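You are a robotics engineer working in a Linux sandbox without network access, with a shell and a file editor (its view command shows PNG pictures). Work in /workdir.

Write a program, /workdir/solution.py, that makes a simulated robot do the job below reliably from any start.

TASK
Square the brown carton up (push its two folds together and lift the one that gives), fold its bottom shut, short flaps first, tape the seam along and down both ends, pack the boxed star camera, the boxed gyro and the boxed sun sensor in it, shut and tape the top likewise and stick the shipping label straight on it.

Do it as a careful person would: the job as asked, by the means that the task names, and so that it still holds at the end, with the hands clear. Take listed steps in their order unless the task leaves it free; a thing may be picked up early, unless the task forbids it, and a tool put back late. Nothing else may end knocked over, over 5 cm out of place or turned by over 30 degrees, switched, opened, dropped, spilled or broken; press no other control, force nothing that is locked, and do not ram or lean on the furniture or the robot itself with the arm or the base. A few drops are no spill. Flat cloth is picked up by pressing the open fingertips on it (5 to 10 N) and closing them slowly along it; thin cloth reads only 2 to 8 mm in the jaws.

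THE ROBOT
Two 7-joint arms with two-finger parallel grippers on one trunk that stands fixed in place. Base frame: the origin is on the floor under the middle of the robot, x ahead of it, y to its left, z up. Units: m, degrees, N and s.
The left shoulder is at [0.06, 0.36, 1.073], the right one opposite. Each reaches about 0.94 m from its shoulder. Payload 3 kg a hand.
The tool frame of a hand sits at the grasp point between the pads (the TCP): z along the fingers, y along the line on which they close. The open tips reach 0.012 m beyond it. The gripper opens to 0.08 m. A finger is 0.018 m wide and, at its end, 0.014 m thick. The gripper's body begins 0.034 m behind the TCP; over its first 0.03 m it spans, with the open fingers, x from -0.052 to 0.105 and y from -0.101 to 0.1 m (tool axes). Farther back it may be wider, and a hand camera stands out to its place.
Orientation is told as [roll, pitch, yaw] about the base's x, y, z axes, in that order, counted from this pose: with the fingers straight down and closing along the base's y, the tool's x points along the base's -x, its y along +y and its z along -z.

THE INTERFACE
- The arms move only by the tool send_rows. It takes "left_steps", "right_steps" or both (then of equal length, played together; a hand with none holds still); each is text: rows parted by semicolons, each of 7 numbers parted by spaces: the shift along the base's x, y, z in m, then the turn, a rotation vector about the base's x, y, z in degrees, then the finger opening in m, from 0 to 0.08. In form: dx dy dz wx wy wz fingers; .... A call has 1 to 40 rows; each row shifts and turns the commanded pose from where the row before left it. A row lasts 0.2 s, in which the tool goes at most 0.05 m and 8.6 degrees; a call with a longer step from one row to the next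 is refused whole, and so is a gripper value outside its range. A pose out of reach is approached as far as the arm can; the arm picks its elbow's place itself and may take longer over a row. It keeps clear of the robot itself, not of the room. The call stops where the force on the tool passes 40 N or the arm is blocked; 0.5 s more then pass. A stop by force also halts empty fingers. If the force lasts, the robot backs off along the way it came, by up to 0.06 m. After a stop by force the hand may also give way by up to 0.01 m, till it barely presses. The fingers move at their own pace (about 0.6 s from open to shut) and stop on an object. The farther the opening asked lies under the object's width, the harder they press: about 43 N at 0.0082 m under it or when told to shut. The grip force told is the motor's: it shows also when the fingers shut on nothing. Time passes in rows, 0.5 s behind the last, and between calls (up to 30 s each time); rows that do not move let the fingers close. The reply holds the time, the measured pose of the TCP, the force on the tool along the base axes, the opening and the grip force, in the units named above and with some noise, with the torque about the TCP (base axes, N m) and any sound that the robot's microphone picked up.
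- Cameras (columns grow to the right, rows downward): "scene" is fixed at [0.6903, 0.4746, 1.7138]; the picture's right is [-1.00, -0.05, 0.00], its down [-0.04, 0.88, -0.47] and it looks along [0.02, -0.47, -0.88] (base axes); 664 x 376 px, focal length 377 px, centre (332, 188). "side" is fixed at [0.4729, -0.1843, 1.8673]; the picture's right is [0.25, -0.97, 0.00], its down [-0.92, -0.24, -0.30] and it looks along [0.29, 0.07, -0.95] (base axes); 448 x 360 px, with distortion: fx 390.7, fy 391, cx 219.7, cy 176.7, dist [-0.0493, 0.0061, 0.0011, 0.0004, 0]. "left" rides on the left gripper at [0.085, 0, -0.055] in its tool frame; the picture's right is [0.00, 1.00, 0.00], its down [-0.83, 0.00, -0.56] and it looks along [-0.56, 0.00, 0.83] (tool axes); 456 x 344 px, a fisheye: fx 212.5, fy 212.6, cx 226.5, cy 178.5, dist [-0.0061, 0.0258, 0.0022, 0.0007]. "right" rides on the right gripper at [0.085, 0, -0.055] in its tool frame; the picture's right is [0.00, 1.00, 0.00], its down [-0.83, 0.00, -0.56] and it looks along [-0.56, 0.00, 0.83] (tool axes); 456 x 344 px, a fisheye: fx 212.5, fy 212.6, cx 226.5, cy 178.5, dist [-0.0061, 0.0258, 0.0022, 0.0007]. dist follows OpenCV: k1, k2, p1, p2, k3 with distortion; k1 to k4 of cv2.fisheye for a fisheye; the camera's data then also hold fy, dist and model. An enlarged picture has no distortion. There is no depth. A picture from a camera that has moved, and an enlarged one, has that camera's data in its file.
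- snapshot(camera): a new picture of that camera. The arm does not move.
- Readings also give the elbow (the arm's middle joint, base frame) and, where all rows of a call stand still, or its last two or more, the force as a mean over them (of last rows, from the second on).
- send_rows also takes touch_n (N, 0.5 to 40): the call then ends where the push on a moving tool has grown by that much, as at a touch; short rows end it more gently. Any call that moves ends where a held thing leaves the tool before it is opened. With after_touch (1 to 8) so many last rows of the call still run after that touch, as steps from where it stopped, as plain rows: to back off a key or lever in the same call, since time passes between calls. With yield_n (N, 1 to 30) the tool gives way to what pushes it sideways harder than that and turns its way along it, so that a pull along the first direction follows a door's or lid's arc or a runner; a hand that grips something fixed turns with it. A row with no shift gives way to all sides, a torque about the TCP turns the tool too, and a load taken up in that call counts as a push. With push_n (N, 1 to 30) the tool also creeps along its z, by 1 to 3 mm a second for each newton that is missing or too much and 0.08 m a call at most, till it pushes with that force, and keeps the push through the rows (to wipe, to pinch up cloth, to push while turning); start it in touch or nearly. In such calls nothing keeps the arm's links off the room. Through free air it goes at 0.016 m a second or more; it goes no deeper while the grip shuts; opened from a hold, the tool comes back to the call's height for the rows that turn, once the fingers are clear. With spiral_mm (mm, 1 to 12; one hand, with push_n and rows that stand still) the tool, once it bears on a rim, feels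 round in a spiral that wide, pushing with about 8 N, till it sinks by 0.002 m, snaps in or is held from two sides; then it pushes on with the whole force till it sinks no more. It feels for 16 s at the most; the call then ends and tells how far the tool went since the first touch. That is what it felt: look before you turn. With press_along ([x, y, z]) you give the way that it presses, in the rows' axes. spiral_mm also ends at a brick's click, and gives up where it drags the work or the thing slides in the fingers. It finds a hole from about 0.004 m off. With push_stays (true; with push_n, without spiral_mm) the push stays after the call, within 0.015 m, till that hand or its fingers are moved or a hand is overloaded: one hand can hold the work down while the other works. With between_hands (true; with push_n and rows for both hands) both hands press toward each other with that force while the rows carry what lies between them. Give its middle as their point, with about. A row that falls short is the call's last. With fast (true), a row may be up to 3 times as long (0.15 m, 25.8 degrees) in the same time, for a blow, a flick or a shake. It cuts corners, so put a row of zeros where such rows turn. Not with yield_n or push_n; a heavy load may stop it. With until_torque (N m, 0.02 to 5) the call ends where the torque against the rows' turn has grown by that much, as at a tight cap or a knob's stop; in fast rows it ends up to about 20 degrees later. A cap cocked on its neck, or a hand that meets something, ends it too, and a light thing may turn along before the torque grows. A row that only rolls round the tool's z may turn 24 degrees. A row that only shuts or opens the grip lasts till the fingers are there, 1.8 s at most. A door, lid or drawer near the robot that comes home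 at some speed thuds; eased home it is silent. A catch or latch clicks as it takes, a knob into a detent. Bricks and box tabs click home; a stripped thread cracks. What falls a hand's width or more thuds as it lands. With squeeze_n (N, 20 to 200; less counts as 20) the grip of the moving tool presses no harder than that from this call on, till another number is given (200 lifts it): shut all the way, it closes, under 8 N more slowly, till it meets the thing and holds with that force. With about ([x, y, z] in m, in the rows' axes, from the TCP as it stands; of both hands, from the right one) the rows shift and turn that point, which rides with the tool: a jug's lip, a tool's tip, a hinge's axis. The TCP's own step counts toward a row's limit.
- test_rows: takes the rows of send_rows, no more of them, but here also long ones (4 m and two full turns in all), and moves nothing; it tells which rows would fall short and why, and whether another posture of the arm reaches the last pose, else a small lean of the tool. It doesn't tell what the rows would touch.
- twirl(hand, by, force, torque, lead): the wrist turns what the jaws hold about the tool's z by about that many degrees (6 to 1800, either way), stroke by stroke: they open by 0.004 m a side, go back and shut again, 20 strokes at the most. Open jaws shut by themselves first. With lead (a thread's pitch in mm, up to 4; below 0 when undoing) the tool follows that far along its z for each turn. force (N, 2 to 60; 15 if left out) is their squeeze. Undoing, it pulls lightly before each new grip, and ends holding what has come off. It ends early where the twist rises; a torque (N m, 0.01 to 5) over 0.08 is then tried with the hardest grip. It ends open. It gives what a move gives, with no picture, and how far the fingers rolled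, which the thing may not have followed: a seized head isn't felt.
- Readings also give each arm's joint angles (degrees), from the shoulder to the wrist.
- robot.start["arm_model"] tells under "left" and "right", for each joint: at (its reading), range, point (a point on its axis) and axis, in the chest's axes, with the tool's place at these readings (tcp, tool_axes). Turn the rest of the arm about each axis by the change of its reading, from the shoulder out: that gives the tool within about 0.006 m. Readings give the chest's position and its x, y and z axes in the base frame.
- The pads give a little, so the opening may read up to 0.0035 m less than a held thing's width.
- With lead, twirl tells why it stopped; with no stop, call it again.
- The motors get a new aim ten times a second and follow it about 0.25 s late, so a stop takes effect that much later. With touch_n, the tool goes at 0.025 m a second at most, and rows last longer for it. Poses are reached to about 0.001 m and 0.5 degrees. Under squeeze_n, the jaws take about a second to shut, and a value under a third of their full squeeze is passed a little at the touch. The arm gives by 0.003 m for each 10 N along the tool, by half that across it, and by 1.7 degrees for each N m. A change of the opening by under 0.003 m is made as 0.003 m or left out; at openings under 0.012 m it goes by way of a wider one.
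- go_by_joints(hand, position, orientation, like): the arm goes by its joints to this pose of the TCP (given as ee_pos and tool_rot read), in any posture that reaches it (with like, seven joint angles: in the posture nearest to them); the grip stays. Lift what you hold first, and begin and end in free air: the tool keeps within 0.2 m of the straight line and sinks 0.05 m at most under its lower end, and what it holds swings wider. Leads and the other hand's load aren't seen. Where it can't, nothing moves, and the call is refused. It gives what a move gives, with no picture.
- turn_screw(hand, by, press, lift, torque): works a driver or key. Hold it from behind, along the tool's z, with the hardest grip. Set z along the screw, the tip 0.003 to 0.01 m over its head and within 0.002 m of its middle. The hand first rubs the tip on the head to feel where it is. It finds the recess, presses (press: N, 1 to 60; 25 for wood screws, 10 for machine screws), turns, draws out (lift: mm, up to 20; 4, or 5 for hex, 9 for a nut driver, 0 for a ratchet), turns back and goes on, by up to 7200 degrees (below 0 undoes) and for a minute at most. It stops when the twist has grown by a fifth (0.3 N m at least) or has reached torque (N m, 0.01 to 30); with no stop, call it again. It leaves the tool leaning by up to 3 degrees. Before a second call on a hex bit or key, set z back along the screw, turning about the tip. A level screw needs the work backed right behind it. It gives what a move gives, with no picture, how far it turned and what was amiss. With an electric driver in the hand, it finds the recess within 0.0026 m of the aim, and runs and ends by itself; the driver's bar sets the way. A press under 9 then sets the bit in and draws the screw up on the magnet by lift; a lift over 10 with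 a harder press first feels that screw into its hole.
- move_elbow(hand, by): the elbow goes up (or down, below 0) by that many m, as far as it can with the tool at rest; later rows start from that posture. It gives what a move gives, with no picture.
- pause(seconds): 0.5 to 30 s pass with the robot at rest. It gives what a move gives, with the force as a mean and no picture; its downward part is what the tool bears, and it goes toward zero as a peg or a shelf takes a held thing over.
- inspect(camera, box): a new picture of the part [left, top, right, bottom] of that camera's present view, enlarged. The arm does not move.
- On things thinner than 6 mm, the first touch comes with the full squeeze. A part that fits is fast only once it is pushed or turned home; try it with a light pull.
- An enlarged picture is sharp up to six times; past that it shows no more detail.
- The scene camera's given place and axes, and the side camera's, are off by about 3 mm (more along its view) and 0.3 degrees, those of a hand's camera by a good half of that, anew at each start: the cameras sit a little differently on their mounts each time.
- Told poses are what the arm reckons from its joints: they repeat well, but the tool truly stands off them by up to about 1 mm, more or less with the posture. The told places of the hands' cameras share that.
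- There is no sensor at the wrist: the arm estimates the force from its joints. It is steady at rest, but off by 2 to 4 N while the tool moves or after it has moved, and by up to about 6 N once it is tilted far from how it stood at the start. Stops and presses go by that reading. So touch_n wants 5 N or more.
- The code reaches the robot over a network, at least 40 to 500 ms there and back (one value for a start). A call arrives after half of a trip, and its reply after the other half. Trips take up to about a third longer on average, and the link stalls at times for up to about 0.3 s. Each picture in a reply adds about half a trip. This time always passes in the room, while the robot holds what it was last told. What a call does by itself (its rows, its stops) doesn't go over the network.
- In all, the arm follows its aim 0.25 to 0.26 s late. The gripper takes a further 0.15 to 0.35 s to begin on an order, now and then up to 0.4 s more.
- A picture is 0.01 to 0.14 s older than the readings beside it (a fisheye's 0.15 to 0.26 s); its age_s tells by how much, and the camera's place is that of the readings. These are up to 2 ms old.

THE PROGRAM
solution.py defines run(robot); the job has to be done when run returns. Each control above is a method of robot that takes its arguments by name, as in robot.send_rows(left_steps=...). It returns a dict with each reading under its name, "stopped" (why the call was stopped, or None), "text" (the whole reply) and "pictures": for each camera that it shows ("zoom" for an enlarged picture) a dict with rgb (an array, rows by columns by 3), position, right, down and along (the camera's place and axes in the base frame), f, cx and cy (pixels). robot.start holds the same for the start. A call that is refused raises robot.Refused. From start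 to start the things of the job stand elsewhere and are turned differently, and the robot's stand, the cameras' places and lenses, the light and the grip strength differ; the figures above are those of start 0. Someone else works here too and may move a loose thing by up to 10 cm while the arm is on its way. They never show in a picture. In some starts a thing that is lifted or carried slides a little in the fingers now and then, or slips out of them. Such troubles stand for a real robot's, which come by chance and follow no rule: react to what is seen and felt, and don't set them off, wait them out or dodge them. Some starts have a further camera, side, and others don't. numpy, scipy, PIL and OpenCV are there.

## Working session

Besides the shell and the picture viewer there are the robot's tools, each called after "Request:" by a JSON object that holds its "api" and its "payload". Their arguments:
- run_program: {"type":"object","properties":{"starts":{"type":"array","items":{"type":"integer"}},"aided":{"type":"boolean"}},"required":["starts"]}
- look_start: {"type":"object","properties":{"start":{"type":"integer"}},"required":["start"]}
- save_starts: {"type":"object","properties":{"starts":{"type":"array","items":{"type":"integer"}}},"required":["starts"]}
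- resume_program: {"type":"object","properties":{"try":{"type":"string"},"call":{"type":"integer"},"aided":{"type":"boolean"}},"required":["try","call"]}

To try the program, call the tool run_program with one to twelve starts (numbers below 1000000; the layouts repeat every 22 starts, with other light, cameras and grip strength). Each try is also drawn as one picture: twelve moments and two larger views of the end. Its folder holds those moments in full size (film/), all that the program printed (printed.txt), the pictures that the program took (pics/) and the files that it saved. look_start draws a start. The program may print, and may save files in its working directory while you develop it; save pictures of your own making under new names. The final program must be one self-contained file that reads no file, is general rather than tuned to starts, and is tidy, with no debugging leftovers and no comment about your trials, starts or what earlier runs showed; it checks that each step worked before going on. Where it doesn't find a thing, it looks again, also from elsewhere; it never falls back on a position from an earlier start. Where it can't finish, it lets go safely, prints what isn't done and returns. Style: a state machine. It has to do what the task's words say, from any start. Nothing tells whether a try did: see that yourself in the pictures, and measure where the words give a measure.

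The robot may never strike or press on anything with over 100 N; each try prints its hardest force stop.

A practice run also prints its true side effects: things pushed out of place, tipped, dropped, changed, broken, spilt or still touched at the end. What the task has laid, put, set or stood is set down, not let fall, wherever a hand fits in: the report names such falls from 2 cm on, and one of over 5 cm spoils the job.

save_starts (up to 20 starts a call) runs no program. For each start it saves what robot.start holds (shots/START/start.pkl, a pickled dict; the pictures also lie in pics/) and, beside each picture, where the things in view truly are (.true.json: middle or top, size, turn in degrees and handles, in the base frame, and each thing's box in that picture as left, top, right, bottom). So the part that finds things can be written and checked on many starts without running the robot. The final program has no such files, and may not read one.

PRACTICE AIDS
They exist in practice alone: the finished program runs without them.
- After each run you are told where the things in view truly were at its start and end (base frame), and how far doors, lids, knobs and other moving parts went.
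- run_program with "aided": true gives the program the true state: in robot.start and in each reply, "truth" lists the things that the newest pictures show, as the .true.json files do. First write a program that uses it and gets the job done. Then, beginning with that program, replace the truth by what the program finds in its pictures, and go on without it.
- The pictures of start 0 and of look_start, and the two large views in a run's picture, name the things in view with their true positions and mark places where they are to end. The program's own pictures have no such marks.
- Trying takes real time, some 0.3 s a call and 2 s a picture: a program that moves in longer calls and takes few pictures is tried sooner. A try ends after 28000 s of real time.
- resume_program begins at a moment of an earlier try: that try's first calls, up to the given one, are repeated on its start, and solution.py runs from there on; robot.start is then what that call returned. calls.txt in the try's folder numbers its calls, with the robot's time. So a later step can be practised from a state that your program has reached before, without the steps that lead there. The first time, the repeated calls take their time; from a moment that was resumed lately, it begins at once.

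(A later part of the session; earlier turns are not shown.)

Request:
{"api": "run_program", "payload": {"starts": [889,885,1109,1110,1120,1114,1101,1106,1111,1117,1119,1121]}}

```text
start 889: the program ran to its end; ended at 703 s after 371 calls; force stops 0; side effects: none; picture: runs/086_start889/film.png
truly, at the start (base frame, m): brown carton middle [0.721, 0.109, 0.742], turned -91.0 degrees; boxed star camera middle [0.763, -0.388, 0.761], turned 18.0 degrees; brown carton inside top [0.676, 0.11, 0.818], turned -91.0 degrees; boxed gyro middle [0.68, 0.309, 0.76], turned 67.0 degrees; boxed sun sensor middle [0.891, 0.26, 0.756], turned -160.0 degrees; shipping label middle [0.816, 0.442, 0.815], turned -85.0 degrees; brown carton back bottom flap middle [0.628, -0.038, 0.751], turned to 0.0 degrees (shut 90.0, open 0.0); brown carton back wall middle [0.717, -0.04, 0.751], turned to 178.0 degrees (shut 90.0, open 0.0); brown carton front bottom flap middle [0.632, 0.112, 0.742], turned to 0.0 degrees (shut 90.0, open 0.0); brown carton left bottom flap middle [0.637, 0.147, 0.748], turned to 0.0 degrees (shut 90.0, open 0.0); red tape gun middle [0.701, -0.213, 0.769], turned 0.0 degrees; brown carton left wall middle [0.722, 0.144, 0.748], turned to 2.0 degrees (shut 90.0, open 0.0); brown carton back top flap middle [0.806, -0.043, 0.751], turned to 0.0 degrees (shut 90.0, open 0.0); label feeder middle [0.842, 0.444, 0.777], turned -85.0 degrees; brown carton left top flap middle [0.807, 0.142, 0.748], turned to 0.0 degrees (shut 90.0, open 0.0); brown carton front top flap middle [0.81, 0.107, 0.742], turned to 0.0 degrees (shut 90.0, open 0.0)
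truly, at the end (base frame, m): brown carton middle [0.633, -0.064, 0.792], turned 163.0 degrees; boxed star camera middle [0.657, 0.028, 0.804], turned 72.0 degrees; brown carton inside top [0.656, 0.009, 0.748], turned 163.0 degrees; boxed gyro middle [0.663, 0.046, 0.763], turned 72.0 degrees; boxed sun sensor middle [0.643, -0.021, 0.761], turned 164.0 degrees; shipping label middle [0.634, -0.015, 0.845], turned -108.0 degrees; red tape gun middle [0.701, -0.211, 0.769], turned 0.0 degrees; label feeder middle [0.842, 0.444, 0.777], turned -85.0 degrees
truly, parts that move: brown carton back bottom flap turns from 90 (shut) to 0 (open) degrees: 0 at the start, 0 to 90.3 on the way, 90 at the end; brown carton back wall turns from 90 (shut) to 0 (open) degrees: 178 at the start, 45.9 to 178 on the way, 92.6 at the end; brown carton front bottom flap turns from 90 (shut) to 0 (open) degrees: 0 at the start, 0 to 90.3 on the way, 90 at the end; brown carton left bottom flap turns from 90 (shut) to 0 (open) degrees: 0 at the start, 0 to 159.7 on the way, 90 at the end; brown carton left wall turns from 90 (shut) to 0 (open) degrees: 2 at the start, 2 to 134.1 on the way, 87.4 at the end; brown carton back top flap turns from 90 (shut) to 0 (open) degrees: 0 at the start, -63.7 to 90.3 on the way, 90.2 at the end; brown carton left top flap turns from 90 (shut) to 0 (open) degrees: 0 at the start, 0 to 155.4 on the way, 90.7 at the end; brown carton front top flap turns from 90 (shut) to 0 (open) degrees: 0 at the start, -62.6 to 90.3 on the way, 90.3 at the end
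last state finish t=703
LABEL [ 0.6533  0.0139 72.9375  4.0938 90.     90.     90.     88.6875 -0.0311  0.0112  0.    ] truth:

start 885: the program ran to its end; ended at 710 s after 371 calls; force stops 0; side effects: none; picture: runs/086_start885/film.png
truly, at the start (base frame, m): boxed star camera middle [0.713, -0.509, 0.761], turned -102.0 degrees; brown carton inside top [0.676, -0.002, 0.818], turned -106.0 degrees; boxed gyro middle [0.67, 0.225, 0.76], turned 157.0 degrees; boxed sun sensor middle [0.782, 0.215, 0.756], turned -156.0 degrees; shipping label middle [0.711, 0.378, 0.815], turned -78.0 degrees; label feeder middle [0.736, 0.383, 0.777], turned -78.0 degrees; brown carton back bottom flap middle [0.592, -0.134, 0.751], turned to 0.0 degrees (shut 90.0, open 0.0); brown carton back wall middle [0.678, -0.158, 0.751], turned to 178.0 degrees (shut 90.0, open 0.0); brown carton left bottom flap middle [0.647, 0.043, 0.748], turned to 0.0 degrees (shut 90.0, open 0.0); brown carton front bottom flap middle [0.633, 0.01, 0.742], turned to 0.0 degrees (shut 90.0, open 0.0); brown carton left wall middle [0.729, 0.02, 0.748], turned to 2.0 degrees (shut 90.0, open 0.0); brown carton back top flap middle [0.763, -0.183, 0.751], turned to 0.0 degrees (shut 90.0, open 0.0); red tape gun middle [0.719, -0.36, 0.769], turned 6.0 degrees; brown carton left top flap middle [0.81, -0.004, 0.748], turned to 0.0 degrees (shut 90.0, open 0.0); brown carton front top flap middle [0.804, -0.039, 0.742], turned to 0.0 degrees (shut 90.0, open 0.0)
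truly, at the end (base frame, m): brown carton middle [0.626, -0.103, 0.792], turned 161.0 degrees; boxed star camera middle [0.654, -0.01, 0.804], turned -108.0 degrees; brown carton inside top [0.65, -0.03, 0.748], turned 161.0 degrees; boxed gyro middle [0.657, 0.007, 0.763], turned -109.0 degrees; boxed sun sensor middle [0.636, -0.061, 0.761], turned -18.0 degrees; shipping label middle [0.628, -0.055, 0.845], turned -109.0 degrees; label feeder middle [0.736, 0.383, 0.777], turned -78.0 degrees; red tape gun middle [0.718, -0.36, 0.769], turned 6.0 degrees; brown carton front top flap middle [0.638, -0.067, 0.843], turned to 90.3 degrees (shut 90.0, open 0.0)
truly, parts that move: brown carton back bottom flap turns from 90 (shut) to 0 (open) degrees: 0 at the start, 0 to 90.3 on the way, 90 at the end; brown carton back wall turns from 90 (shut) to 0 (open) degrees: 178 at the start, 46 to 178 on the way, 92.6 at the end; brown carton left bottom flap turns from 90 (shut) to 0 (open) degrees: 0 at the start, 0 to 162.2 on the way, 91.4 at the end; brown carton front bottom flap turns from 90 (shut) to 0 (open) degrees: 0 at the start, -2.4 to 90.3 on the way, 90 at the end; brown carton left wall turns from 90 (shut) to 0 (open) degrees: 2 at the start, 2 to 134 on the way, 87.4 at the end; brown carton back top flap turns from 90 (shut) to 0 (open) degrees: 0 at the start, -64 to 90.4 on the way, 90.2 at the end; brown carton left top flap turns from 90 (shut) to 0 (open) degrees: 0 at the start, 0 to 154.7 on the way, 90.4 at the end; brown carton front top flap turns from 90 (shut) to 0 (open) degrees: 0 at the start, -62.6 to 90.3 on the way, 90.3 at the end
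last state finish t=710
LABEL [ 0.6484 -0.0281 71.6875  3.6562 90.     90.     90.     88.3125 -0.0347  0.0098  0.    ] truth:

start 1109: the program ran to its end; ended at 884 s after 438 calls; force stops 1, the hardest at 40 N; side effects: none; picture: runs/086_start1109/film.png
truly, at the start (base frame, m): brown carton middle [0.721, 0.109, 0.742], turned -91.0 degrees; boxed star camera middle [0.763, -0.388, 0.761], turned 18.0 degrees; brown carton inside top [0.676, 0.11, 0.818], turned -91.0 degrees; boxed gyro middle [0.68, 0.309, 0.76], turned 67.0 degrees; boxed sun sensor middle [0.891, 0.26, 0.756], turned -160.0 degrees; shipping label middle [0.816, 0.442, 0.815], turned -85.0 degrees; red tape gun middle [0.701, -0.213, 0.769], turned 0.0 degrees; brown carton back wall middle [0.717, -0.04, 0.751], turned to 178.0 degrees (shut 90.0, open 0.0); brown carton back bottom flap middle [0.628, -0.038, 0.751], turned to 0.0 degrees (shut 90.0, open 0.0); brown carton back top flap middle [0.806, -0.043, 0.751], turned to 0.0 degrees (shut 90.0, open 0.0); brown carton left bottom flap middle [0.637, 0.147, 0.748], turned to 0.0 degrees (shut 90.0, open 0.0); brown carton front bottom flap middle [0.632, 0.112, 0.742], turned to 0.0 degrees (shut 90.0, open 0.0); brown carton front top flap middle [0.81, 0.107, 0.742], turned to 0.0 degrees (shut 90.0, open 0.0); brown carton left wall middle [0.722, 0.144, 0.748], turned to 2.0 degrees (shut 90.0, open 0.0); leaflet middle [1.003, -0.004, 0.873], turned -93.0 degrees; brown carton left top flap middle [0.807, 0.142, 0.748], turned to 0.0 degrees (shut 90.0, open 0.0)
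truly, at the end (base frame, m): brown carton middle [0.629, -0.064, 0.792], turned 162.0 degrees; boxed star camera middle [0.66, 0.031, 0.804], turned 70.0 degrees; brown carton inside top [0.653, 0.008, 0.748], turned 162.0 degrees; boxed gyro middle [0.662, 0.045, 0.763], turned 72.0 degrees; boxed sun sensor middle [0.641, -0.021, 0.761], turned 162.0 degrees; shipping label middle [0.627, -0.017, 0.845], turned -109.0 degrees; red tape gun middle [0.701, -0.212, 0.769], turned 0.0 degrees; label feeder middle [0.842, 0.444, 0.777], turned -85.0 degrees
truly, parts that move: brown carton back wall turns from 90 (shut) to 0 (open) degrees: 178 at the start, 46.1 to 178 on the way, 92.6 at the end; brown carton back bottom flap turns from 90 (shut) to 0 (open) degrees: 0 at the start, 0 to 90.3 on the way, 90 at the end; brown carton back top flap turns from 90 (shut) to 0 (open) degrees: 0 at the start, -63 to 90.4 on the way, 90.2 at the end; brown carton left bottom flap turns from 90 (shut) to 0 (open) degrees: 0 at the start, 0 to 159.4 on the way, 89.7 at the end; brown carton front bottom flap turns from 90 (shut) to 0 (open) degrees: 0 at the start, -2.3 to 90.4 on the way, 90 at the end; brown carton front top flap turns from 90 (shut) to 0 (open) degrees: 0 at the start, -63.5 to 90.3 on the way, 90.3 at the end; brown carton left wall turns from 90 (shut) to 0 (open) degrees: 2 at the start, 2 to 133.9 on the way, 87.4 at the end; brown carton left top flap turns from 90 (shut) to 0 (open) degrees: 0 at the start, 0 to 156.1 on the way, 91.3 at the end
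last state finish t=884
square_up: stopped in row 16 (left hand): the force on the tool passed its limit at 40 N (the readings are from after the stop); the commanded pose is now the measured one
pack: the fingers have met something on their way to the star camera
LABEL [ 0.6516  0.0093 72.5     4.9062 90.     90.     90.0625 90.25   -0.0338  0.0144 -1.9688] truth:

start 1110: the program ran to its end; ended at 702 s after 365 calls; force stops 0; side effects: none; picture: runs/086_start1110/film.png
truly, at the start (base frame, m): boxed star camera middle [0.798, -0.413, 0.761], turned 58.0 degrees; brown carton inside top [0.692, 0.115, 0.818], turned -90.0 degrees; boxed gyro middle [0.618, 0.314, 0.76], turned 36.0 degrees; boxed sun sensor middle [0.726, 0.311, 0.756], turned -169.0 degrees; shipping label middle [0.92, 0.433, 0.815], turned -112.0 degrees; brown carton back bottom flap middle [0.648, -0.035, 0.751], turned to 0.0 degrees (shut 90.0, open 0.0); brown carton left bottom flap middle [0.652, 0.15, 0.748], turned to 0.0 degrees (shut 90.0, open 0.0); brown carton right wall middle [0.737, -0.07, 0.744], turned to 2.0 degrees (shut 90.0, open 0.0); brown carton back wall middle [0.737, -0.035, 0.751], turned to 178.0 degrees (shut 90.0, open 0.0); brown carton front bottom flap middle [0.648, 0.115, 0.742], turned to 0.0 degrees (shut 90.0, open 0.0); red tape gun middle [0.777, -0.212, 0.769], turned 5.0 degrees; brown carton left wall middle [0.737, 0.15, 0.748], turned to 2.0 degrees (shut 90.0, open 0.0); brown carton back top flap middle [0.826, -0.035, 0.751], turned to 0.0 degrees (shut 90.0, open 0.0); brown carton left top flap middle [0.822, 0.15, 0.748], turned to 0.0 degrees (shut 90.0, open 0.0); brown carton front top flap middle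 [0.826, 0.115, 0.742], turned to 0.0 degrees (shut 90.0, open 0.0)
truly, at the end (base frame, m): brown carton middle [0.631, -0.064, 0.792], turned 163.0 degrees; boxed star camera middle [0.657, 0.031, 0.804], turned 73.0 degrees; brown carton inside top [0.654, 0.009, 0.748], turned 163.0 degrees; boxed gyro middle [0.662, 0.046, 0.763], turned 73.0 degrees; boxed sun sensor middle [0.642, -0.019, 0.761], turned -18.0 degrees; shipping label middle [0.639, -0.016, 0.845], turned -111.0 degrees
truly, parts that move: brown carton back bottom flap turns from 90 (shut) to 0 (open) degrees: 0 at the start, 0 to 90.4 on the way, 90 at the end; brown carton left bottom flap turns from 90 (shut) to 0 (open) degrees: 0 at the start, 0 to 155 on the way, 89.7 at the end; brown carton right wall turns from 90 (shut) to 0 (open) degrees: 2 at the start, 2 to 134.6 on the way, 87.4 at the end; brown carton back wall turns from 90 (shut) to 0 (open) degrees: 178 at the start, 45.4 to 178 on the way, 92.6 at the end; brown carton front bottom flap turns from 90 (shut) to 0 (open) degrees: 0 at the start, -0.9 to 90.3 on the way, 90 at the end; brown carton left wall turns from 90 (shut) to 0 (open) degrees: 2 at the start, 2 to 134.6 on the way, 87.4 at the end; brown carton back top flap turns from 90 (shut) to 0 (open) degrees: 0 at the start, -62.9 to 90.4 on the way, 90.2 at the end; brown carton left top flap turns from 90 (shut) to 0 (open) degrees: 0 at the start, 0 to 154.9 on the way, 90.4 at the end
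last state finish t=702
LABEL [ 0.6534  0.011  71.9375  4.4375 90.     90.     90.     90.     -0.0306  0.0034 -3.9375] truth:

start 1120: the program ran to its end; ended at 730 s after 399 calls; force stops 0; side effects: pk gyro on the floor; picture: runs/086_start1120/film.png
truly, at the start (base frame, m): boxed star camera middle [0.797, -0.469, 0.761], turned 158.0 degrees; brown carton inside top [0.674, 0.109, 0.818], turned -111.0 degrees; boxed gyro middle [0.934, 0.234, 0.76], turned 169.0 degrees; boxed sun sensor middle [0.782, 0.29, 0.756], turned -126.0 degrees; shipping label middle [0.668, 0.449, 0.815], turned -81.0 degrees; brown carton left bottom flap middle [0.649, 0.157, 0.748], turned to 0.0 degrees (shut 90.0, open 0.0); brown carton front bottom flap middle [0.633, 0.125, 0.742], turned to 0.0 degrees (shut 90.0, open 0.0); label feeder middle [0.693, 0.454, 0.777], turned -81.0 degrees; red tape gun middle [0.771, -0.213, 0.769], turned 12.0 degrees; brown carton left wall middle [0.729, 0.126, 0.748], turned to 2.0 degrees (shut 90.0, open 0.0); brown carton back wall middle [0.662, -0.046, 0.751], turned to 178.0 degrees (shut 90.0, open 0.0); brown carton back top flap middle [0.744, -0.079, 0.751], turned to 0.0 degrees (shut 90.0, open 0.0); brown carton back bottom flap middle [0.579, -0.014, 0.751], turned to 0.0 degrees (shut 90.0, open 0.0); brown carton left top flap middle [0.808, 0.095, 0.748], turned to 0.0 degrees (shut 90.0, open 0.0); brown carton front top flap middle [0.799, 0.061, 0.742], turned to 0.0 degrees (shut 90.0, open 0.0)
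truly, at the end (base frame, m): brown carton middle [0.264, 0.032, 0.093], turned -12.0 degrees; brown carton inside top [0.291, 0.108, 0.13], turned -12.0 degrees; boxed gyro middle [0.29, 0.133, 0.053], turned -120.0 degrees; boxed sun sensor middle [0.273, 0.067, 0.057], turned -8.0 degrees; shipping label middle [0.668, 0.449, 0.815], turned -81.0 degrees; label feeder middle [0.693, 0.454, 0.777], turned -81.0 degrees
truly, parts that move: brown carton left bottom flap turns from 90 (shut) to 0 (open) degrees: 0 at the start, 0 to 158.3 on the way, 89.7 at the end; brown carton front bottom flap turns from 90 (shut) to 0 (open) degrees: 0 at the start, -2 to 90.4 on the way, 90 at the end; brown carton left wall turns from 90 (shut) to 0 (open) degrees: 2 at the start, 2 to 132.2 on the way, 87.5 at the end; brown carton back wall turns from 90 (shut) to 0 (open) degrees: 178 at the start, 47.8 to 178 on the way, 92.5 at the end; brown carton back top flap turns from 90 (shut) to 0 (open) degrees: 0 at the start, -61.5 to 90.3 on the way, 90.3 at the end; brown carton back bottom flap turns from 90 (shut) to 0 (open) degrees: 0 at the start, 0 to 90.3 on the way, 90 at the end; brown carton left top flap turns from 90 (shut) to 0 (open) degrees: 0 at the start, 0 to 156.8 on the way, 91 at the end; brown carton front top flap turns from 90 (shut) to 0 (open) degrees: 0 at the start, -63.4 to 90.2 on the way, 90.2 at the end
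last state recover t=730
tape: the tape gun has caught on the carton
recover: the carton does not stand as it should
recover: the carton does not stand as it should
recover: the carton does not stand as it should
recover: the carton does not stand as it should
recover: the carton does not stand as it should
recover: the carton does not stand as it should
recover: the carton does not stand as it should
recover: the carton does not stand as it should
Not done: top, label

start 1114: the program ran to its end; ended at 874 s after 464 calls; force stops 0; side effects: none; picture: runs/086_start1114/film.png
truly, at the start (base frame, m): brown carton middle [0.692, -0.012, 0.742], turned -107.0 degrees; boxed star camera middle [0.767, -0.54, 0.761], turned 68.0 degrees; brown carton inside top [0.65, 0.001, 0.818], turned -107.0 degrees; boxed gyro middle [0.658, 0.208, 0.76], turned -180.0 degrees; boxed sun sensor middle [0.859, -0.151, 0.756], turned 174.0 degrees; shipping label middle [0.755, 0.287, 0.815], turned -82.0 degrees; brown carton back bottom flap middle [0.563, -0.13, 0.751], turned to 0.0 degrees (shut 90.0, open 0.0); brown carton back wall middle [0.648, -0.156, 0.751], turned to 178.0 degrees (shut 90.0, open 0.0); brown carton back top flap middle [0.733, -0.182, 0.751], turned to 0.0 degrees (shut 90.0, open 0.0); red tape gun middle [0.755, -0.345, 0.769], turned -10.0 degrees; brown carton left bottom flap middle [0.622, 0.046, 0.748], turned to 0.0 degrees (shut 90.0, open 0.0); brown carton front bottom flap middle [0.608, 0.014, 0.742], turned to 0.0 degrees (shut 90.0, open 0.0); label feeder middle [0.781, 0.291, 0.777], turned -82.0 degrees; brown carton left wall middle [0.703, 0.021, 0.748], turned to 2.0 degrees (shut 90.0, open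 0.0); brown carton front top flap middle [0.777, -0.039, 0.742], turned to 0.0 degrees (shut 90.0, open 0.0)
truly, at the end (base frame, m): brown carton middle [0.542, -0.024, 0.792], turned 90.0 degrees; boxed star camera middle [0.767, -0.54, 0.761], turned 68.0 degrees; brown carton inside top [0.619, -0.024, 0.748], turned 90.0 degrees; boxed gyro middle [0.612, 0.174, 0.76], turned 14.0 degrees; boxed sun sensor middle [0.578, -0.485, 0.756], turned -178.0 degrees; shipping label middle [0.755, 0.287, 0.815], turned -82.0 degrees; brown carton left top flap middle [0.618, -0.133, 0.877], turned to 0.0 degrees (shut 90.0, open 0.0); brown carton right top flap middle [0.619, 0.09, 0.877], turned to 1.1 degrees (shut 90.0, open 0.0); label feeder middle [0.781, 0.291, 0.777], turned -82.0 degrees
truly, parts that move: brown carton back bottom flap turns from 90 (shut) to 0 (open) degrees: 0 at the start, 0 to 90.3 on the way, 90.1 at the end; brown carton back wall turns from 90 (shut) to 0 (open) degrees: 178 at the start, 46.6 to 178 on the way, 92.5 at the end; brown carton back top flap turns from 90 (shut) to 0 (open) degrees: 0 at the start, -62.4 to 2 on the way, -33.5 at the end; brown carton left bottom flap turns from 90 (shut) to 0 (open) degrees: 0 at the start, 0 to 161.5 on the way, 91.1 at the end; brown carton front bottom flap turns from 90 (shut) to 0 (open) degrees: 0 at the start, -1.6 to 90.3 on the way, 90.2 at the end; brown carton left wall turns from 90 (shut) to 0 (open) degrees: 2 at the start, 2 to 133.4 on the way, 87.5 at the end; brown carton front top flap turns from 90 (shut) to 0 (open) degrees: 0 at the start, -62.6 to 0.9 on the way, -33.6 at the end; brown carton left top flap turns from 90 (shut) to 0 (open) degrees: 0 at the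 start, 0 to 0 on the way, 0 at the end
last state recover t=874
tape: stopped in row 9 (right hand): the held thing left the tool; the commanded pose is now the measured one
pack: stopped in row 5 (left hand): the held thing left the tool; the commanded pose is now the measured one
pack: stopped in row 7 (left hand): the held thing left the tool; the commanded pose is now the measured one
set_right: the fingers missed the gyro
set_right: the fingers missed the gyro
set_right: the fingers missed the gyro
set_right: the fingers missed the gyro
set_right: the f

start 1101: the program ran to its end; ended at 652 s after 335 calls; force stops 0; side effects: none; picture: runs/086_start1101/film.png
truly, at the start (base frame, m): boxed star camera middle [0.732, -0.48, 0.761], turned -41.0 degrees; brown carton inside top [0.681, 0.136, 0.818], turned -103.0 degrees; boxed gyro middle [0.604, 0.357, 0.76], turned 165.0 degrees; boxed sun sensor middle [0.915, 0.281, 0.756], turned 58.0 degrees; shipping label middle [0.782, 0.42, 0.815], turned -92.0 degrees; brown carton left bottom flap middle [0.65, 0.179, 0.748], turned to 0.0 degrees (shut 90.0, open 0.0); brown carton front bottom flap middle [0.638, 0.146, 0.742], turned to 0.0 degrees (shut 90.0, open 0.0); brown carton back bottom flap middle [0.603, 0.0, 0.751], turned to 0.0 degrees (shut 90.0, open 0.0); label feeder middle [0.808, 0.42, 0.777], turned -92.0 degrees; brown carton left wall middle [0.733, 0.159, 0.748], turned to 2.0 degrees (shut 90.0, open 0.0); brown carton back wall middle [0.69, -0.021, 0.751], turned to 178.0 degrees (shut 90.0, open 0.0)
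truly, at the end (base frame, m): brown carton middle [0.627, -0.073, 0.792], turned 162.0 degrees; boxed star camera middle [0.653, 0.019, 0.804], turned -108.0 degrees; brown carton inside top [0.65, 0.0, 0.748], turned 162.0 degrees; boxed gyro middle [0.659, 0.036, 0.763], turned -107.0 degrees; boxed sun sensor middle [0.638, -0.031, 0.761], turned -18.0 degrees; shipping label middle [0.629, -0.023, 0.845], turned -108.0 degrees; label feeder middle [0.808, 0.42, 0.777], turned -92.0 degrees; red tape gun middle [0.698, -0.211, 0.769], turned 4.0 degrees
truly, parts that move: brown carton left bottom flap turns from 90 (shut) to 0 (open) degrees: 0 at the start, 0 to 158.4 on the way, 89.7 at the end; brown carton front bottom flap turns from 90 (shut) to 0 (open) degrees: 0 at the start, -2.2 to 90.3 on the way, 90 at the end; brown carton back bottom flap turns from 90 (shut) to 0 (open) degrees: 0 at the start, 0 to 90.3 on the way, 90 at the end; brown carton left wall turns from 90 (shut) to 0 (open) degrees: 2 at the start, 2 to 134.5 on the way, 87.4 at the end; brown carton back wall turns from 90 (shut) to 0 (open) degrees: 178 at the start, 45.5 to 178 on the way, 92.6 at the end; brown carton left top flap turns from 90 (shut) to 0 (open) degrees: 0 at the start, 0 to 155.9 on the way, 91 at the end; brown carton back top flap turns from 90 (shut) to 0 (open) degrees: 0 at the start, -63.1 to 90.4 on the way, 90.2 at the end; brown carton front top flap turns from 90 (shut) to 0 (open) degrees: 0 at the start, -62.8 to 90.3 on the way, 90.3 at the end
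last state finish t=652
LABEL [ 0.6471  0.0028 72.3125  4.7188 90.     90.     90.     90.     -0.0303  0.0089  0.375 ] truth:

start 1106: the program ran to its end; ended at 748 s after 395 calls; force stops 0; side effects: none; picture: runs/086_start1106/film.png
truly, at the start (base frame, m): brown carton middle [0.737, 0.115, 0.742], turned -90.0 degrees; boxed star camera middle [0.68, -0.398, 0.761], turned 142.0 degrees; brown carton inside top [0.692, 0.115, 0.818], turned -90.0 degrees; boxed gyro middle [0.656, 0.356, 0.76], turned -163.0 degrees; boxed sun sensor middle [0.916, 0.161, 0.756], turned 80.0 degrees; shipping label middle [0.792, 0.43, 0.815], turned -90.0 degrees; brown carton right bottom flap middle [0.652, -0.07, 0.744], turned to -0.0 degrees (shut 90.0, open 0.0); brown carton back bottom flap middle [0.648, -0.035, 0.751], turned to 0.0 degrees (shut 90.0, open 0.0); red tape gun middle [0.751, -0.248, 0.769], turned 5.0 degrees; brown carton back wall middle [0.737, -0.035, 0.751], turned to 178.0 degrees (shut 90.0, open 0.0); brown carton front bottom flap middle [0.648, 0.115, 0.742], turned to 0.0 degrees (shut 90.0, open 0.0); brown carton back top flap middle [0.826, -0.035, 0.751], turned to 0.0 degrees (shut 90.0, open 0.0); brown carton left bottom flap middle [0.652, 0.15, 0.748], turned to 0.0 degrees (shut 90.0, open 0.0)
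truly, at the end (base frame, m): brown carton middle [0.626, -0.094, 0.792], turned 162.0 degrees; boxed star camera middle [0.654, 0.001, 0.804], turned -108.0 degrees; brown carton inside top [0.651, -0.021, 0.748], turned 162.0 degrees; boxed gyro middle [0.658, 0.016, 0.763], turned -109.0 degrees; boxed sun sensor middle [0.636, -0.052, 0.761], turned 162.0 degrees; shipping label middle [0.626, -0.043, 0.845], turned -108.0 degrees; label feeder middle [0.818, 0.43, 0.777], turned -90.0 degrees; red tape gun middle [0.75, -0.248, 0.769], turned 5.0 degrees
truly, parts that move: brown carton right bottom flap turns from 90 (shut) to 0 (open) degrees: -0 at the start, -0 to 164.4 on the way, 89.8 at the end; brown carton back bottom flap turns from 90 (shut) to 0 (open) degrees: 0 at the start, 0 to 90.3 on the way, 90 at the end; brown carton back wall turns from 90 (shut) to 0 (open) degrees: 178 at the start, 46.7 to 178 on the way, 92.6 at the end; brown carton front bottom flap turns from 90 (shut) to 0 (open) degrees: 0 at the start, -2 to 90.3 on the way, 90 at the end; brown carton back top flap turns from 90 (shut) to 0 (open) degrees: 0 at the start, -63.6 to 90.3 on the way, 90.2 at the end; brown carton left bottom flap turns from 90 (shut) to 0 (open) degrees: 0 at the start, 0 to 150.3 on the way, 89.7 at the end; brown carton left wall turns from 90 (shut) to 0 (open) degrees: 2 at the start, 2 to 133.3 on the way, 87.4 at the end; brown carton left top flap turns from 90 (shut) to 0 (open) degrees: 0 at the start, 0 to 156.4 on the way, 91.3 at the end
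last state finish t=748
make_room: stopped in row 2 (left hand): the held thing left the tool; the commanded pose is now the measured one
make_room: the fingers have met something on their way to the sun sensor
LABEL [ 0.65   -0.0195 70.75    5.0938 90.     90.     90.     89.25   -0.0314  0.0131  0.5625] truth:

start 1111: the program ran to its end; ended at 713 s after 382 calls; force stops 0; side effects: none; picture: runs/086_start1111/film.png
truly, at the start (base frame, m): boxed star camera middle [0.705, -0.443, 0.761], turned 97.0 degrees; brown carton inside top [0.692, 0.115, 0.818], turned -90.0 degrees; boxed gyro middle [0.738, 0.281, 0.76], turned -35.0 degrees; boxed sun sensor middle [0.914, 0.247, 0.756], turned -46.0 degrees; shipping label middle [0.792, 0.43, 0.815], turned -90.0 degrees; brown carton left bottom flap middle [0.652, 0.15, 0.748], turned to 0.0 degrees (shut 90.0, open 0.0); brown carton back bottom flap middle [0.648, -0.035, 0.751], turned to 0.0 degrees (shut 90.0, open 0.0); brown carton front bottom flap middle [0.648, 0.115, 0.742], turned to 0.0 degrees (shut 90.0, open 0.0); brown carton left wall middle [0.737, 0.15, 0.748], turned to 2.0 degrees (shut 90.0, open 0.0); label feeder middle [0.818, 0.43, 0.777], turned -90.0 degrees; brown carton back wall middle [0.737, -0.035, 0.751], turned to 178.0 degrees (shut 90.0, open 0.0); brown carton right wall middle [0.737, -0.07, 0.744], turned to 2.0 degrees (shut 90.0, open 0.0); red tape gun middle [0.751, -0.248, 0.769], turned 5.0 degrees; brown carton left top flap middle [0.822, 0.15, 0.748], turned to 0.0 degrees (shut 90.0, open 0.0); brown carton front top flap middle [0.826, 0.115, 0.742], turned to 0.0 degrees (shut 90.0, open 0.0); brown carton back top flap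 middle [0.826, -0.035, 0.751], turned to 0.0 degrees (shut 90.0, open 0.0)
truly, at the end (base frame, m): brown carton middle [0.628, -0.093, 0.792], turned 161.0 degrees; boxed star camera middle [0.656, 0.0, 0.804], turned 71.0 degrees; brown carton inside top [0.653, -0.02, 0.748], turned 161.0 degrees; boxed gyro middle [0.661, 0.017, 0.763], turned 71.0 degrees; boxed sun sensor middle [0.639, -0.051, 0.761], turned -19.0 degrees; shipping label middle [0.633, -0.045, 0.845], turned -109.0 degrees; label feeder middle [0.818, 0.43, 0.777], turned -90.0 degrees; red tape gun middle [0.749, -0.247, 0.769], turned 6.0 degrees
truly, parts that move: brown carton left bottom flap turns from 90 (shut) to 0 (open) degrees: 0 at the start, 0 to 159.9 on the way, 90 at the end; brown carton back bottom flap turns from 90 (shut) to 0 (open) degrees: 0 at the start, 0 to 90.3 on the way, 90 at the end; brown carton front bottom flap turns from 90 (shut) to 0 (open) degrees: 0 at the start, -1.5 to 90.3 on the way, 90 at the end; brown carton left wall turns from 90 (shut) to 0 (open) degrees: 2 at the start, 2 to 133.3 on the way, 87.4 at the end; brown carton back wall turns from 90 (shut) to 0 (open) degrees: 178 at the start, 46.7 to 178 on the way, 92.6 at the end; brown carton right wall turns from 90 (shut) to 0 (open) degrees: 2 at the start, 2 to 133.3 on the way, 87.4 at the end; brown carton left top flap turns from 90 (shut) to 0 (open) degrees: 0 at the start, 0 to 156.1 on the way, 91 at the end; brown carton front top flap turns from 90 (shut) to 0 (open) degrees: 0 at the start, -63.3 to 90.3 on the way, 90.3 at the end
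last state finish t=714
pack: the fingers missed the star camera
LABEL [ 0.65   -0.0175 70.75    6.6875 90.     90.     90.     89.8125 -0.0325  0.0069 -0.5625] truth:

start 1117: the program ran to its end; ended at 682 s after 350 calls; force stops 0; side effects: none; picture: runs/086_start1117/film.png
truly, at the start (base frame, m): boxed star camera middle [0.639, -0.566, 0.761], turned 137.0 degrees; brown carton inside top [0.645, -0.1, 0.818], turned -107.0 degrees; boxed gyro middle [0.923, -0.138, 0.76], turned 120.0 degrees; boxed sun sensor middle [0.75, 0.145, 0.756], turned -110.0 degrees; shipping label middle [0.907, 0.2, 0.815], turned -102.0 degrees; brown carton back bottom flap middle [0.559, -0.231, 0.751], turned to 0.0 degrees (shut 90.0, open 0.0); brown carton back wall middle [0.643, -0.257, 0.751], turned to 178.0 degrees (shut 90.0, open 0.0); brown carton left bottom flap middle [0.617, -0.055, 0.748], turned to 0.0 degrees (shut 90.0, open 0.0); brown carton front bottom flap middle [0.603, -0.087, 0.742], turned to 0.0 degrees (shut 90.0, open 0.0); brown carton back top flap middle [0.728, -0.283, 0.751], turned to 0.0 degrees (shut 90.0, open 0.0); brown carton left wall middle [0.698, -0.08, 0.748], turned to 2.0 degrees (shut 90.0, open 0.0)
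truly, at the end (base frame, m): brown carton middle [0.629, -0.102, 0.792], turned 162.0 degrees; boxed star camera middle [0.658, -0.008, 0.804], turned -110.0 degrees; brown carton inside top [0.653, -0.029, 0.748], turned 162.0 degrees; boxed gyro middle [0.66, 0.007, 0.763], turned 71.0 degrees; boxed sun sensor middle [0.64, -0.058, 0.761], turned 162.0 degrees; shipping label middle [0.628, -0.05, 0.845], turned -109.0 degrees; brown carton front top flap middle [0.641, -0.066, 0.843], turned to 90.3 degrees (shut 90.0, open 0.0)
truly, parts that move: brown carton back bottom flap turns from 90 (shut) to 0 (open) degrees: 0 at the start, 0 to 90.4 on the way, 90 at the end; brown carton back wall turns from 90 (shut) to 0 (open) degrees: 178 at the start, 47.1 to 178 on the way, 92.6 at the end; brown carton left bottom flap turns from 90 (shut) to 0 (open) degrees: 0 at the start, 0 to 156.6 on the way, 89.7 at the end; brown carton front bottom flap turns from 90 (shut) to 0 (open) degrees: 0 at the start, -2.1 to 90.4 on the way, 90 at the end; brown carton back top flap turns from 90 (shut) to 0 (open) degrees: 0 at the start, -63.8 to 90.4 on the way, 90.2 at the end; brown carton left wall turns from 90 (shut) to 0 (open) degrees: 2 at the start, 2 to 132.9 on the way, 87.4 at the end; brown carton front top flap turns from 90 (shut) to 0 (open) degrees: 0 at the start, -63.4 to 90.4 on the way, 90.3 at the end; brown carton left top flap turns from 90 (shut) to 0 (open) degrees: 0 at the start, 0 to 157.3 on the way, 91.8 at the end
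last state finish t=682
LABEL [ 0.6493 -0.0262 72.125   4.1562 90.     90.     90.0625 88.75   -0.0302  0.0141 -1.3125] truth:

start 1119: the program ran to its end; ended at 783 s after 379 calls; force stops 0; side effects: none; picture: runs/086_start1119/film.png
truly, at the start (base frame, m): boxed star camera middle [0.909, -0.531, 0.761], turned -16.0 degrees; brown carton inside top [0.671, 0.002, 0.818], turned -101.0 degrees; boxed gyro middle [0.71, 0.211, 0.76], turned 39.0 degrees; boxed sun sensor middle [0.863, 0.158, 0.756], turned 69.0 degrees; shipping label middle [0.832, 0.331, 0.815], turned -122.0 degrees; brown carton back bottom flap middle [0.598, -0.136, 0.751], turned to 0.0 degrees (shut 90.0, open 0.0); brown carton right bottom flap middle [0.595, -0.171, 0.744], turned to -0.0 degrees (shut 90.0, open 0.0); brown carton back wall middle [0.685, -0.154, 0.751], turned to 178.0 degrees (shut 90.0, open 0.0); brown carton right wall middle [0.678, -0.188, 0.744], turned to 2.0 degrees (shut 90.0, open 0.0); brown carton front bottom flap middle [0.627, 0.011, 0.742], turned to 0.0 degrees (shut 90.0, open 0.0); brown carton left bottom flap middle [0.638, 0.045, 0.748], turned to 0.0 degrees (shut 90.0, open 0.0); brown carton right top flap middle [0.761, -0.205, 0.744], turned to -0.0 degrees (shut 90.0, open 0.0); brown carton back top flap middle [0.772, -0.171, 0.751], turned to 0.0 degrees (shut 90.0, open 0.0); label feeder middle [0.854, 0.317, 0.777], turned -122.0 degrees; brown carton left wall middle [0.722, 0.028, 0.748], turned to 2.0 degrees (shut 90.0, open 0.0); red tape gun middle [0.743, -0.358, 0.769], turned -4.0 degrees
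truly, at the end (base frame, m): brown carton middle [0.628, -0.104, 0.792], turned 162.0 degrees; boxed star camera middle [0.656, -0.012, 0.804], turned -108.0 degrees; brown carton inside top [0.652, -0.031, 0.748], turned 162.0 degrees; boxed gyro middle [0.66, 0.005, 0.763], turned 72.0 degrees; boxed sun sensor middle [0.639, -0.061, 0.761], turned 161.0 degrees; shipping label middle [0.627, -0.053, 0.845], turned -108.0 degrees; red tape gun middle [0.744, -0.357, 0.769], turned -3.0 degrees; brown carton front top flap middle [0.64, -0.068, 0.843], turned to 90.3 degrees (shut 90.0, open 0.0)
truly, parts that move: brown carton back bottom flap turns from 90 (shut) to 0 (open) degrees: 0 at the start, 0 to 90.4 on the way, 90 at the end; brown carton right bottom flap turns from 90 (shut) to 0 (open) degrees: -0 at the start, -0 to 159 on the way, 89.7 at the end; brown carton back wall turns from 90 (shut) to 0 (open) degrees: 178 at the start, 46.2 to 178 on the way, 92.6 at the end; brown carton right wall turns from 90 (shut) to 0 (open) degrees: 2 at the start, 2 to 133.8 on the way, 87.4 at the end; brown carton front bottom flap turns from 90 (shut) to 0 (open) degrees: 0 at the start, -1.2 to 90.3 on the way, 90 at the end; brown carton left bottom flap turns from 90 (shut) to 0 (open) degrees: 0 at the start, 0 to 155.9 on the way, 89.7 at the end; brown carton right top flap turns from 90 (shut) to 0 (open) degrees: -0 at the start, -0 to 156.3 on the way, 91.5 at the end; brown carton back top flap turns from 90 (shut) to 0 (open) degrees: 0 at the start, -62.9 to 90.4 on the way, 90.2 at the end
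last state finish t=782
LABEL [ 0.6484 -0.0285 70.75    5.0625 90.     90.     90.     90.     -0.0312  0.012   0.375 ] truth:

start 1121: the program ran to its end; ended at 690 s after 365 calls; force stops 0; side effects: none; picture: runs/086_start1121/film.png
truly, at the start (base frame, m): boxed star camera middle [0.773, -0.475, 0.761], turned -121.0 degrees; brown carton inside top [0.648, 0.082, 0.818], turned -103.0 degrees; boxed gyro middle [0.749, 0.282, 0.76], turned 125.0 degrees; boxed sun sensor middle [0.912, 0.249, 0.756], turned -151.0 degrees; shipping label middle [0.709, 0.427, 0.815], turned -106.0 degrees; brown carton back wall middle [0.658, -0.074, 0.751], turned to 178.0 degrees (shut 90.0, open 0.0); brown carton back top flap middle [0.745, -0.094, 0.751], turned to 0.0 degrees (shut 90.0, open 0.0); brown carton back bottom flap middle [0.571, -0.054, 0.751], turned to 0.0 degrees (shut 90.0, open 0.0); red tape gun middle [0.801, -0.225, 0.769], turned 20.0 degrees; brown carton front top flap middle [0.778, 0.052, 0.742], turned to 0.0 degrees (shut 90.0, open 0.0); brown carton front bottom flap middle [0.605, 0.092, 0.742], turned to 0.0 degrees (shut 90.0, open 0.0); brown carton left wall middle [0.699, 0.106, 0.748], turned to 2.0 degrees (shut 90.0, open 0.0); brown carton left top flap middle [0.782, 0.087, 0.748], turned to 0.0 degrees (shut 90.0, open 0.0); brown carton left bottom flap middle [0.616, 0.125, 0.748], turned to 0.0 degrees (shut 90.0, open 0.0); label feeder middle [0.734, 0.42, 0.777], turned -106.0 degrees
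truly, at the end (base frame, m): brown carton middle [0.626, -0.091, 0.792], turned 161.0 degrees; boxed star camera middle [0.651, 0.001, 0.804], turned -109.0 degrees; brown carton inside top [0.651, -0.019, 0.748], turned 161.0 degrees; boxed gyro middle [0.658, 0.019, 0.763], turned 71.0 degrees; boxed sun sensor middle [0.636, -0.051, 0.761], turned 162.0 degrees; shipping label middle [0.629, -0.038, 0.845], turned -110.0 degrees; label feeder middle [0.734, 0.42, 0.777], turned -106.0 degrees
truly, parts that move: brown carton back wall turns from 90 (shut) to 0 (open) degrees: 178 at the start, 46.2 to 178 on the way, 92.6 at the end; brown carton back top flap turns from 90 (shut) to 0 (open) degrees: 0 at the start, -63.2 to 90.4 on the way, 90.2 at the end; brown carton back bottom flap turns from 90 (shut) to 0 (open) degrees: 0 at the start, 0 to 90.4 on the way, 90 at the end; brown carton front top flap turns from 90 (shut) to 0 (open) degrees: 0 at the start, -64.5 to 90.4 on the way, 90.3 at the end; brown carton front bottom flap turns from 90 (shut) to 0 (open) degrees: 0 at the start, -1.6 to 90.3 on the way, 90 at the end; brown carton left wall turns from 90 (shut) to 0 (open) degrees: 2 at the start, 2 to 133.8 on the way, 87.4 at the end; brown carton left top flap turns from 90 (shut) to 0 (open) degrees: 0 at the start, 0 to 157.6 on the way, 91.9 at the end; brown carton left bottom flap turns from 90 (shut) to 0 (open) degrees: 0 at the start, 0 to 154.8 on the way, 89.7 at the end
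last state finish t=690
make_room: the fingers have met something on their way to the sun sensor
LABEL [ 0.6484 -0.0149 71.25    5.0312 90.     90.     90.     89.625  -0.028   0.0112 -1.125 ] truth:
```

```bash
cd /workdir && n=$(grep -n "STATE tape" runs/086_start1120/log.txt | tail -1 | cut -d: -f1); sed -n "$((n-8)),$((n+75))p" runs/086_start1120/log.txt | sed -E 's/ q\[[^]]*\]//g' | cut -c1-170 | grep -v "^ truth: $"
```

```text
 [266 521s] fold_long_flaps:1924 send | L [0.6545 0.0415 0.8595] F[0 0 4] g0.0798/0 | R [ 0.6338 -0.0201 0.8598] F[-1 -3 7] g0.08/0
 [267 523s] fold_long_flaps:1925 send | L [0.6625 0.0699 0.8989] F[ 3 -3 -4] g0.0798/0 | R [ 0.6236 -0.049 0.8998] F[ 0 -1 2] g0.08/0
 [268 526s] look_from:1489 send | L [0.5567 0.2233 1.1385] F[ 2 -3 -4] g0.0798/0 | R [ 0.5573 -0.2022 1.14 ] F[-1 -1 0] g0.08/0
 [269 526s] look_from:1492 snap left
 [270 526s] look_from:1492 snap right
    find top: [ 0.643   0.0104 71.75    5.1562 90.     90.     52.1875 61.1875] fits [(0.96, 0.92)] truth: 
STATE tape call 270 t=526 wall=821
 [271 529s] travel:1485 send | R [ 0.7839 -0.3536 0.929 ] F[-1 -1 0] g0.05/0
 [272 529s] reach_for_gun:1618 snap right
    find tape gun: [ 0.8008 -0.3362  0.375   0.    ] fits [(0.96, 0.83)] truth: 
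 [273 530s] tape:1993 go_b | R [ 0.7679 -0.3504 0.9285] F[-2 0 2] g0.05/0
 truth: roller [-0.2781 -0.4116 0.0648]
 [274 532s] tape:1993 go_b | R [ 0.7841 -0.3541 0.9288] F[-1 0 0] g0.05/0
 truth: roller [-0.2772 -0.4291 0.0807]
 [275 535s] travel:1485 send | L [0.5662 0.0357 0.9759] F[ 0 -4 -1] g0.0798/0
 [276 536s] tape:1996 send | L [0.5659 0.0355 0.9008] F[-1 -2 -1] g0.0798/0
 truth: roller [-0.2768 -0.4286 0.0815]
 [277 540s] tape:1997 send | L [0.5657 0.0354 0.8596] F[ 1 -2 10] g0.0508/0
 truth: roller [-0.2769 -0.4286 0.0811]
 [278 540s] take_gun:1623 snap right
    find tape gun: [ 0.8011 -0.3351  1.2188  0.    ] fits [(0.97, 0.85)] truth: 
 [279 542s] take:1574 send | R [ 0.7641 -0.3524 0.814 ] F[0 0 0] g0.05/0
 [280 544s] take:1575 send | R [ 0.7644 -0.3528 0.7691] F[-1 0 0] g0.05/0
 [281 546s] take:1577 send | R [ 0.764 -0.3527 0.7692] F[-2 -1 2] g0.022/23
 [282 546s] take:1578 snap right
 [283 549s] raise_gun:1959 send | R [ 0.7631 -0.3772 0.8529] F[ 0 -1 -2] g0.0218/23
 [284 554s] travel:1485 send | R [ 0.8014 -0.2099 1.0062] F[ 1 -4 -3] g0.0218/23
 [285 554s] gun_slip:1640 snap right
    slip tape gun [0. 0. 0.] truth: 
 [286 556s] tape:2003 send | L [0.5658 0.0353 0.8591] F[ 1 -1 8] g0.0514/0 | R [ 0.8392 -0.0541 0.9656] F[-1 -1 -3] g0.0218/22
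 truth: roller [-0.0004 -0.1361 -0.0499]
 [287 558s] tape:2004 send | L [0.5658 0.0354 0.8591] F[ 1 -3 7] g0.0514/0 | R [ 0.8233 -0.0502 0.9657] F[ 4 -4 -2] g0.0226/24
 TEXT heard: rip
 truth: roller [-0.0012 -0.1225 -0.0509]
 [288 559s] tape:2006 send | L [0.5658 0.0354 0.8591] F[ 1 -3 7] g0.0514/0 | R [ 0.8208 -0.0488 0.9834] F[ 4 -4 -3] g0.0229/23
 truth: roller [-0.0009 -0.1197 -0.0332]
 [289 560s] tape:2008 send | L [0.5658 0.0354 0.8591] F[ 1 -3 7] g0.0514/0 | R [ 0.8225 -0.0488 0.9822] F[ 2 -3 -4] g0.0228/23
 TEXT heard: snap, rip
 truth: roller [-0.0004 -0.121 -0.0343]
 [290 561s] tape:2006 send | L [0.5658 0.0354 0.8591] F[ 1 -3 6] g0.0514/0 | R [ 0.8216 -0.0487 0.9993] F[ 3 -4 -4] g0.0229/23
 truth: roller [-0.0005 -0.1201 -0.0172]
 [291 562s] tape:2008 send | L [0.5658 0.0354 0.8591] F[ 1 -3 7] g0.0514/0 | R [ 0.8232 -0.0493 0.9994] F[ 5 -3 -3] g0.0227/23
 truth: roller [-0.0006 -0.1218 -0.0171]
 [292 563s] tape:2008 send | L [0.5658 0.0354 0.8591] F[ 0 -3 7] g0.0514/0 | R [ 0.8196 -0.0484 0.9994] F[ 5 -4 -2] g0.0232/23
 truth: roller [-0.0008 -0.1184 -0.0172]
 [293 565s] tape:2008 send | L [0.5658 0.0354 0.8591] F[ 1 -3 8] g0.0514/0 | R [ 0.8156 -0.0472 1.0003] F[ 3 -2 -3] g0.0236/22
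 truth: roller [-0.0014 -0.1139 -0.0162]
 [294 566s] tape:2008 send | L [0.5658 0.0354 0.8591] F[ 0 -3 8] g0.0514/0 | R [ 0.8117 -0.0456 0.9997] F[ 3 -4 -3] g0.0241/23
 truth: roller [-0.0014 -0.1094 -0.0166]
 [295 569s] tape:2009 send | L [0.5659 0.0356 0.8591] F[ 1 -3 7] g0.0514/0 | R [ 0.822 -0.0493 1.0307] F[ 3 -3 -2] g0.0224/23
 TEXT heard: rip
 truth: roller [-0.0012 -0.1207 0.0142]
 [296 571s] tape:2010 send | L [0.5658 0.0356 0.8591] F[ 0 -2 7] g0.0514/0 | R [ 0.806 -0.044 1.0187] F[ 4 -5 -2] g0.0247/23
 TEXT heard: rip
 truth: roller [-0.0013 -0.1041 0.0021]
 [297 574s] tape:2011 send | L [0.5649 0.0353 0.8589] F[-3 -1 7] g0.0516/0 | R [ 0.6943 -0.009 1.0267] F[ 8 -5 -3] g0.0377/23
 truth: roller [-0.004 -0.0124 0.0021]
tape: the tape gun has caught on the carton
STATE recover call 297 t=574 wall=918
 [298 576s] free_hands:2215 paus
 [299 578s] free_hands:2220 send | L [0.5645 0.0352 0.8591] F[ 2 -4 -4] g0.0668/0
 TEXT heard: rip
 [300 580s] free_hands:2220 send | L [0.5563 0.0392 0.8981] F[-1 -3 -2] g0.0667/0 | R [ 0.6902 -0.0056 1.0505] F[-1 -2 -3] g0.0218/23
 [301 582s] free_hands:2220 send | L [0.5565 0.0391 1.0709] F[ 0 -3 -2] g0.0668/0 | R [ 0.6908 -0.0057 1.0696] F[ 0 -3 -3] g0.0218/23
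 TEXT heard: snap, thud, thud
 [302 585s] travel:1485 send | L [0.5501 0.4196 1.1008] F[ 0 -2 -3] g0.0798/0
 [303 591s] travel:1485 send | R [ 0.7658 -0.353 0.8145] F[-1 0 -1] g0.022/23
 [304 591s] gun_slip:1640 snap right
    slip tape gun None truth: 
 [305 592s] set_down:1599 send | R [ 0.7646 -0.3537 0.8094] F[-2 1 0] g0.022/23
 [306 595s] set_down:1600 send | R [ 0.7645 -0.3533 0.768 ] F[-1 0 0] g0.022/23
 TEXT stopped in row 1 (right hand): the force on the tool changed by as much as was asked; the commanded pose now lies on the row's line, as far along as the tool got
 [307 597s] set_down:1603 send | R [ 0.7644 -0.3534 0.7681] F[0 1 2] g0.05/0
 [308 598s] put_on_table:1612 send | R [ 0.7641 -0.3531 0.8585] F[-1 1 1] g0.05/0
 [309 601s] look_from:1489 send | L [0.5571 0.2246 1.1401] F[ 1 -3 -2] g0.0798/0 | R [ 0.5565 -0.2026 1.1401] F[-2 2 1] g0.08/0
```

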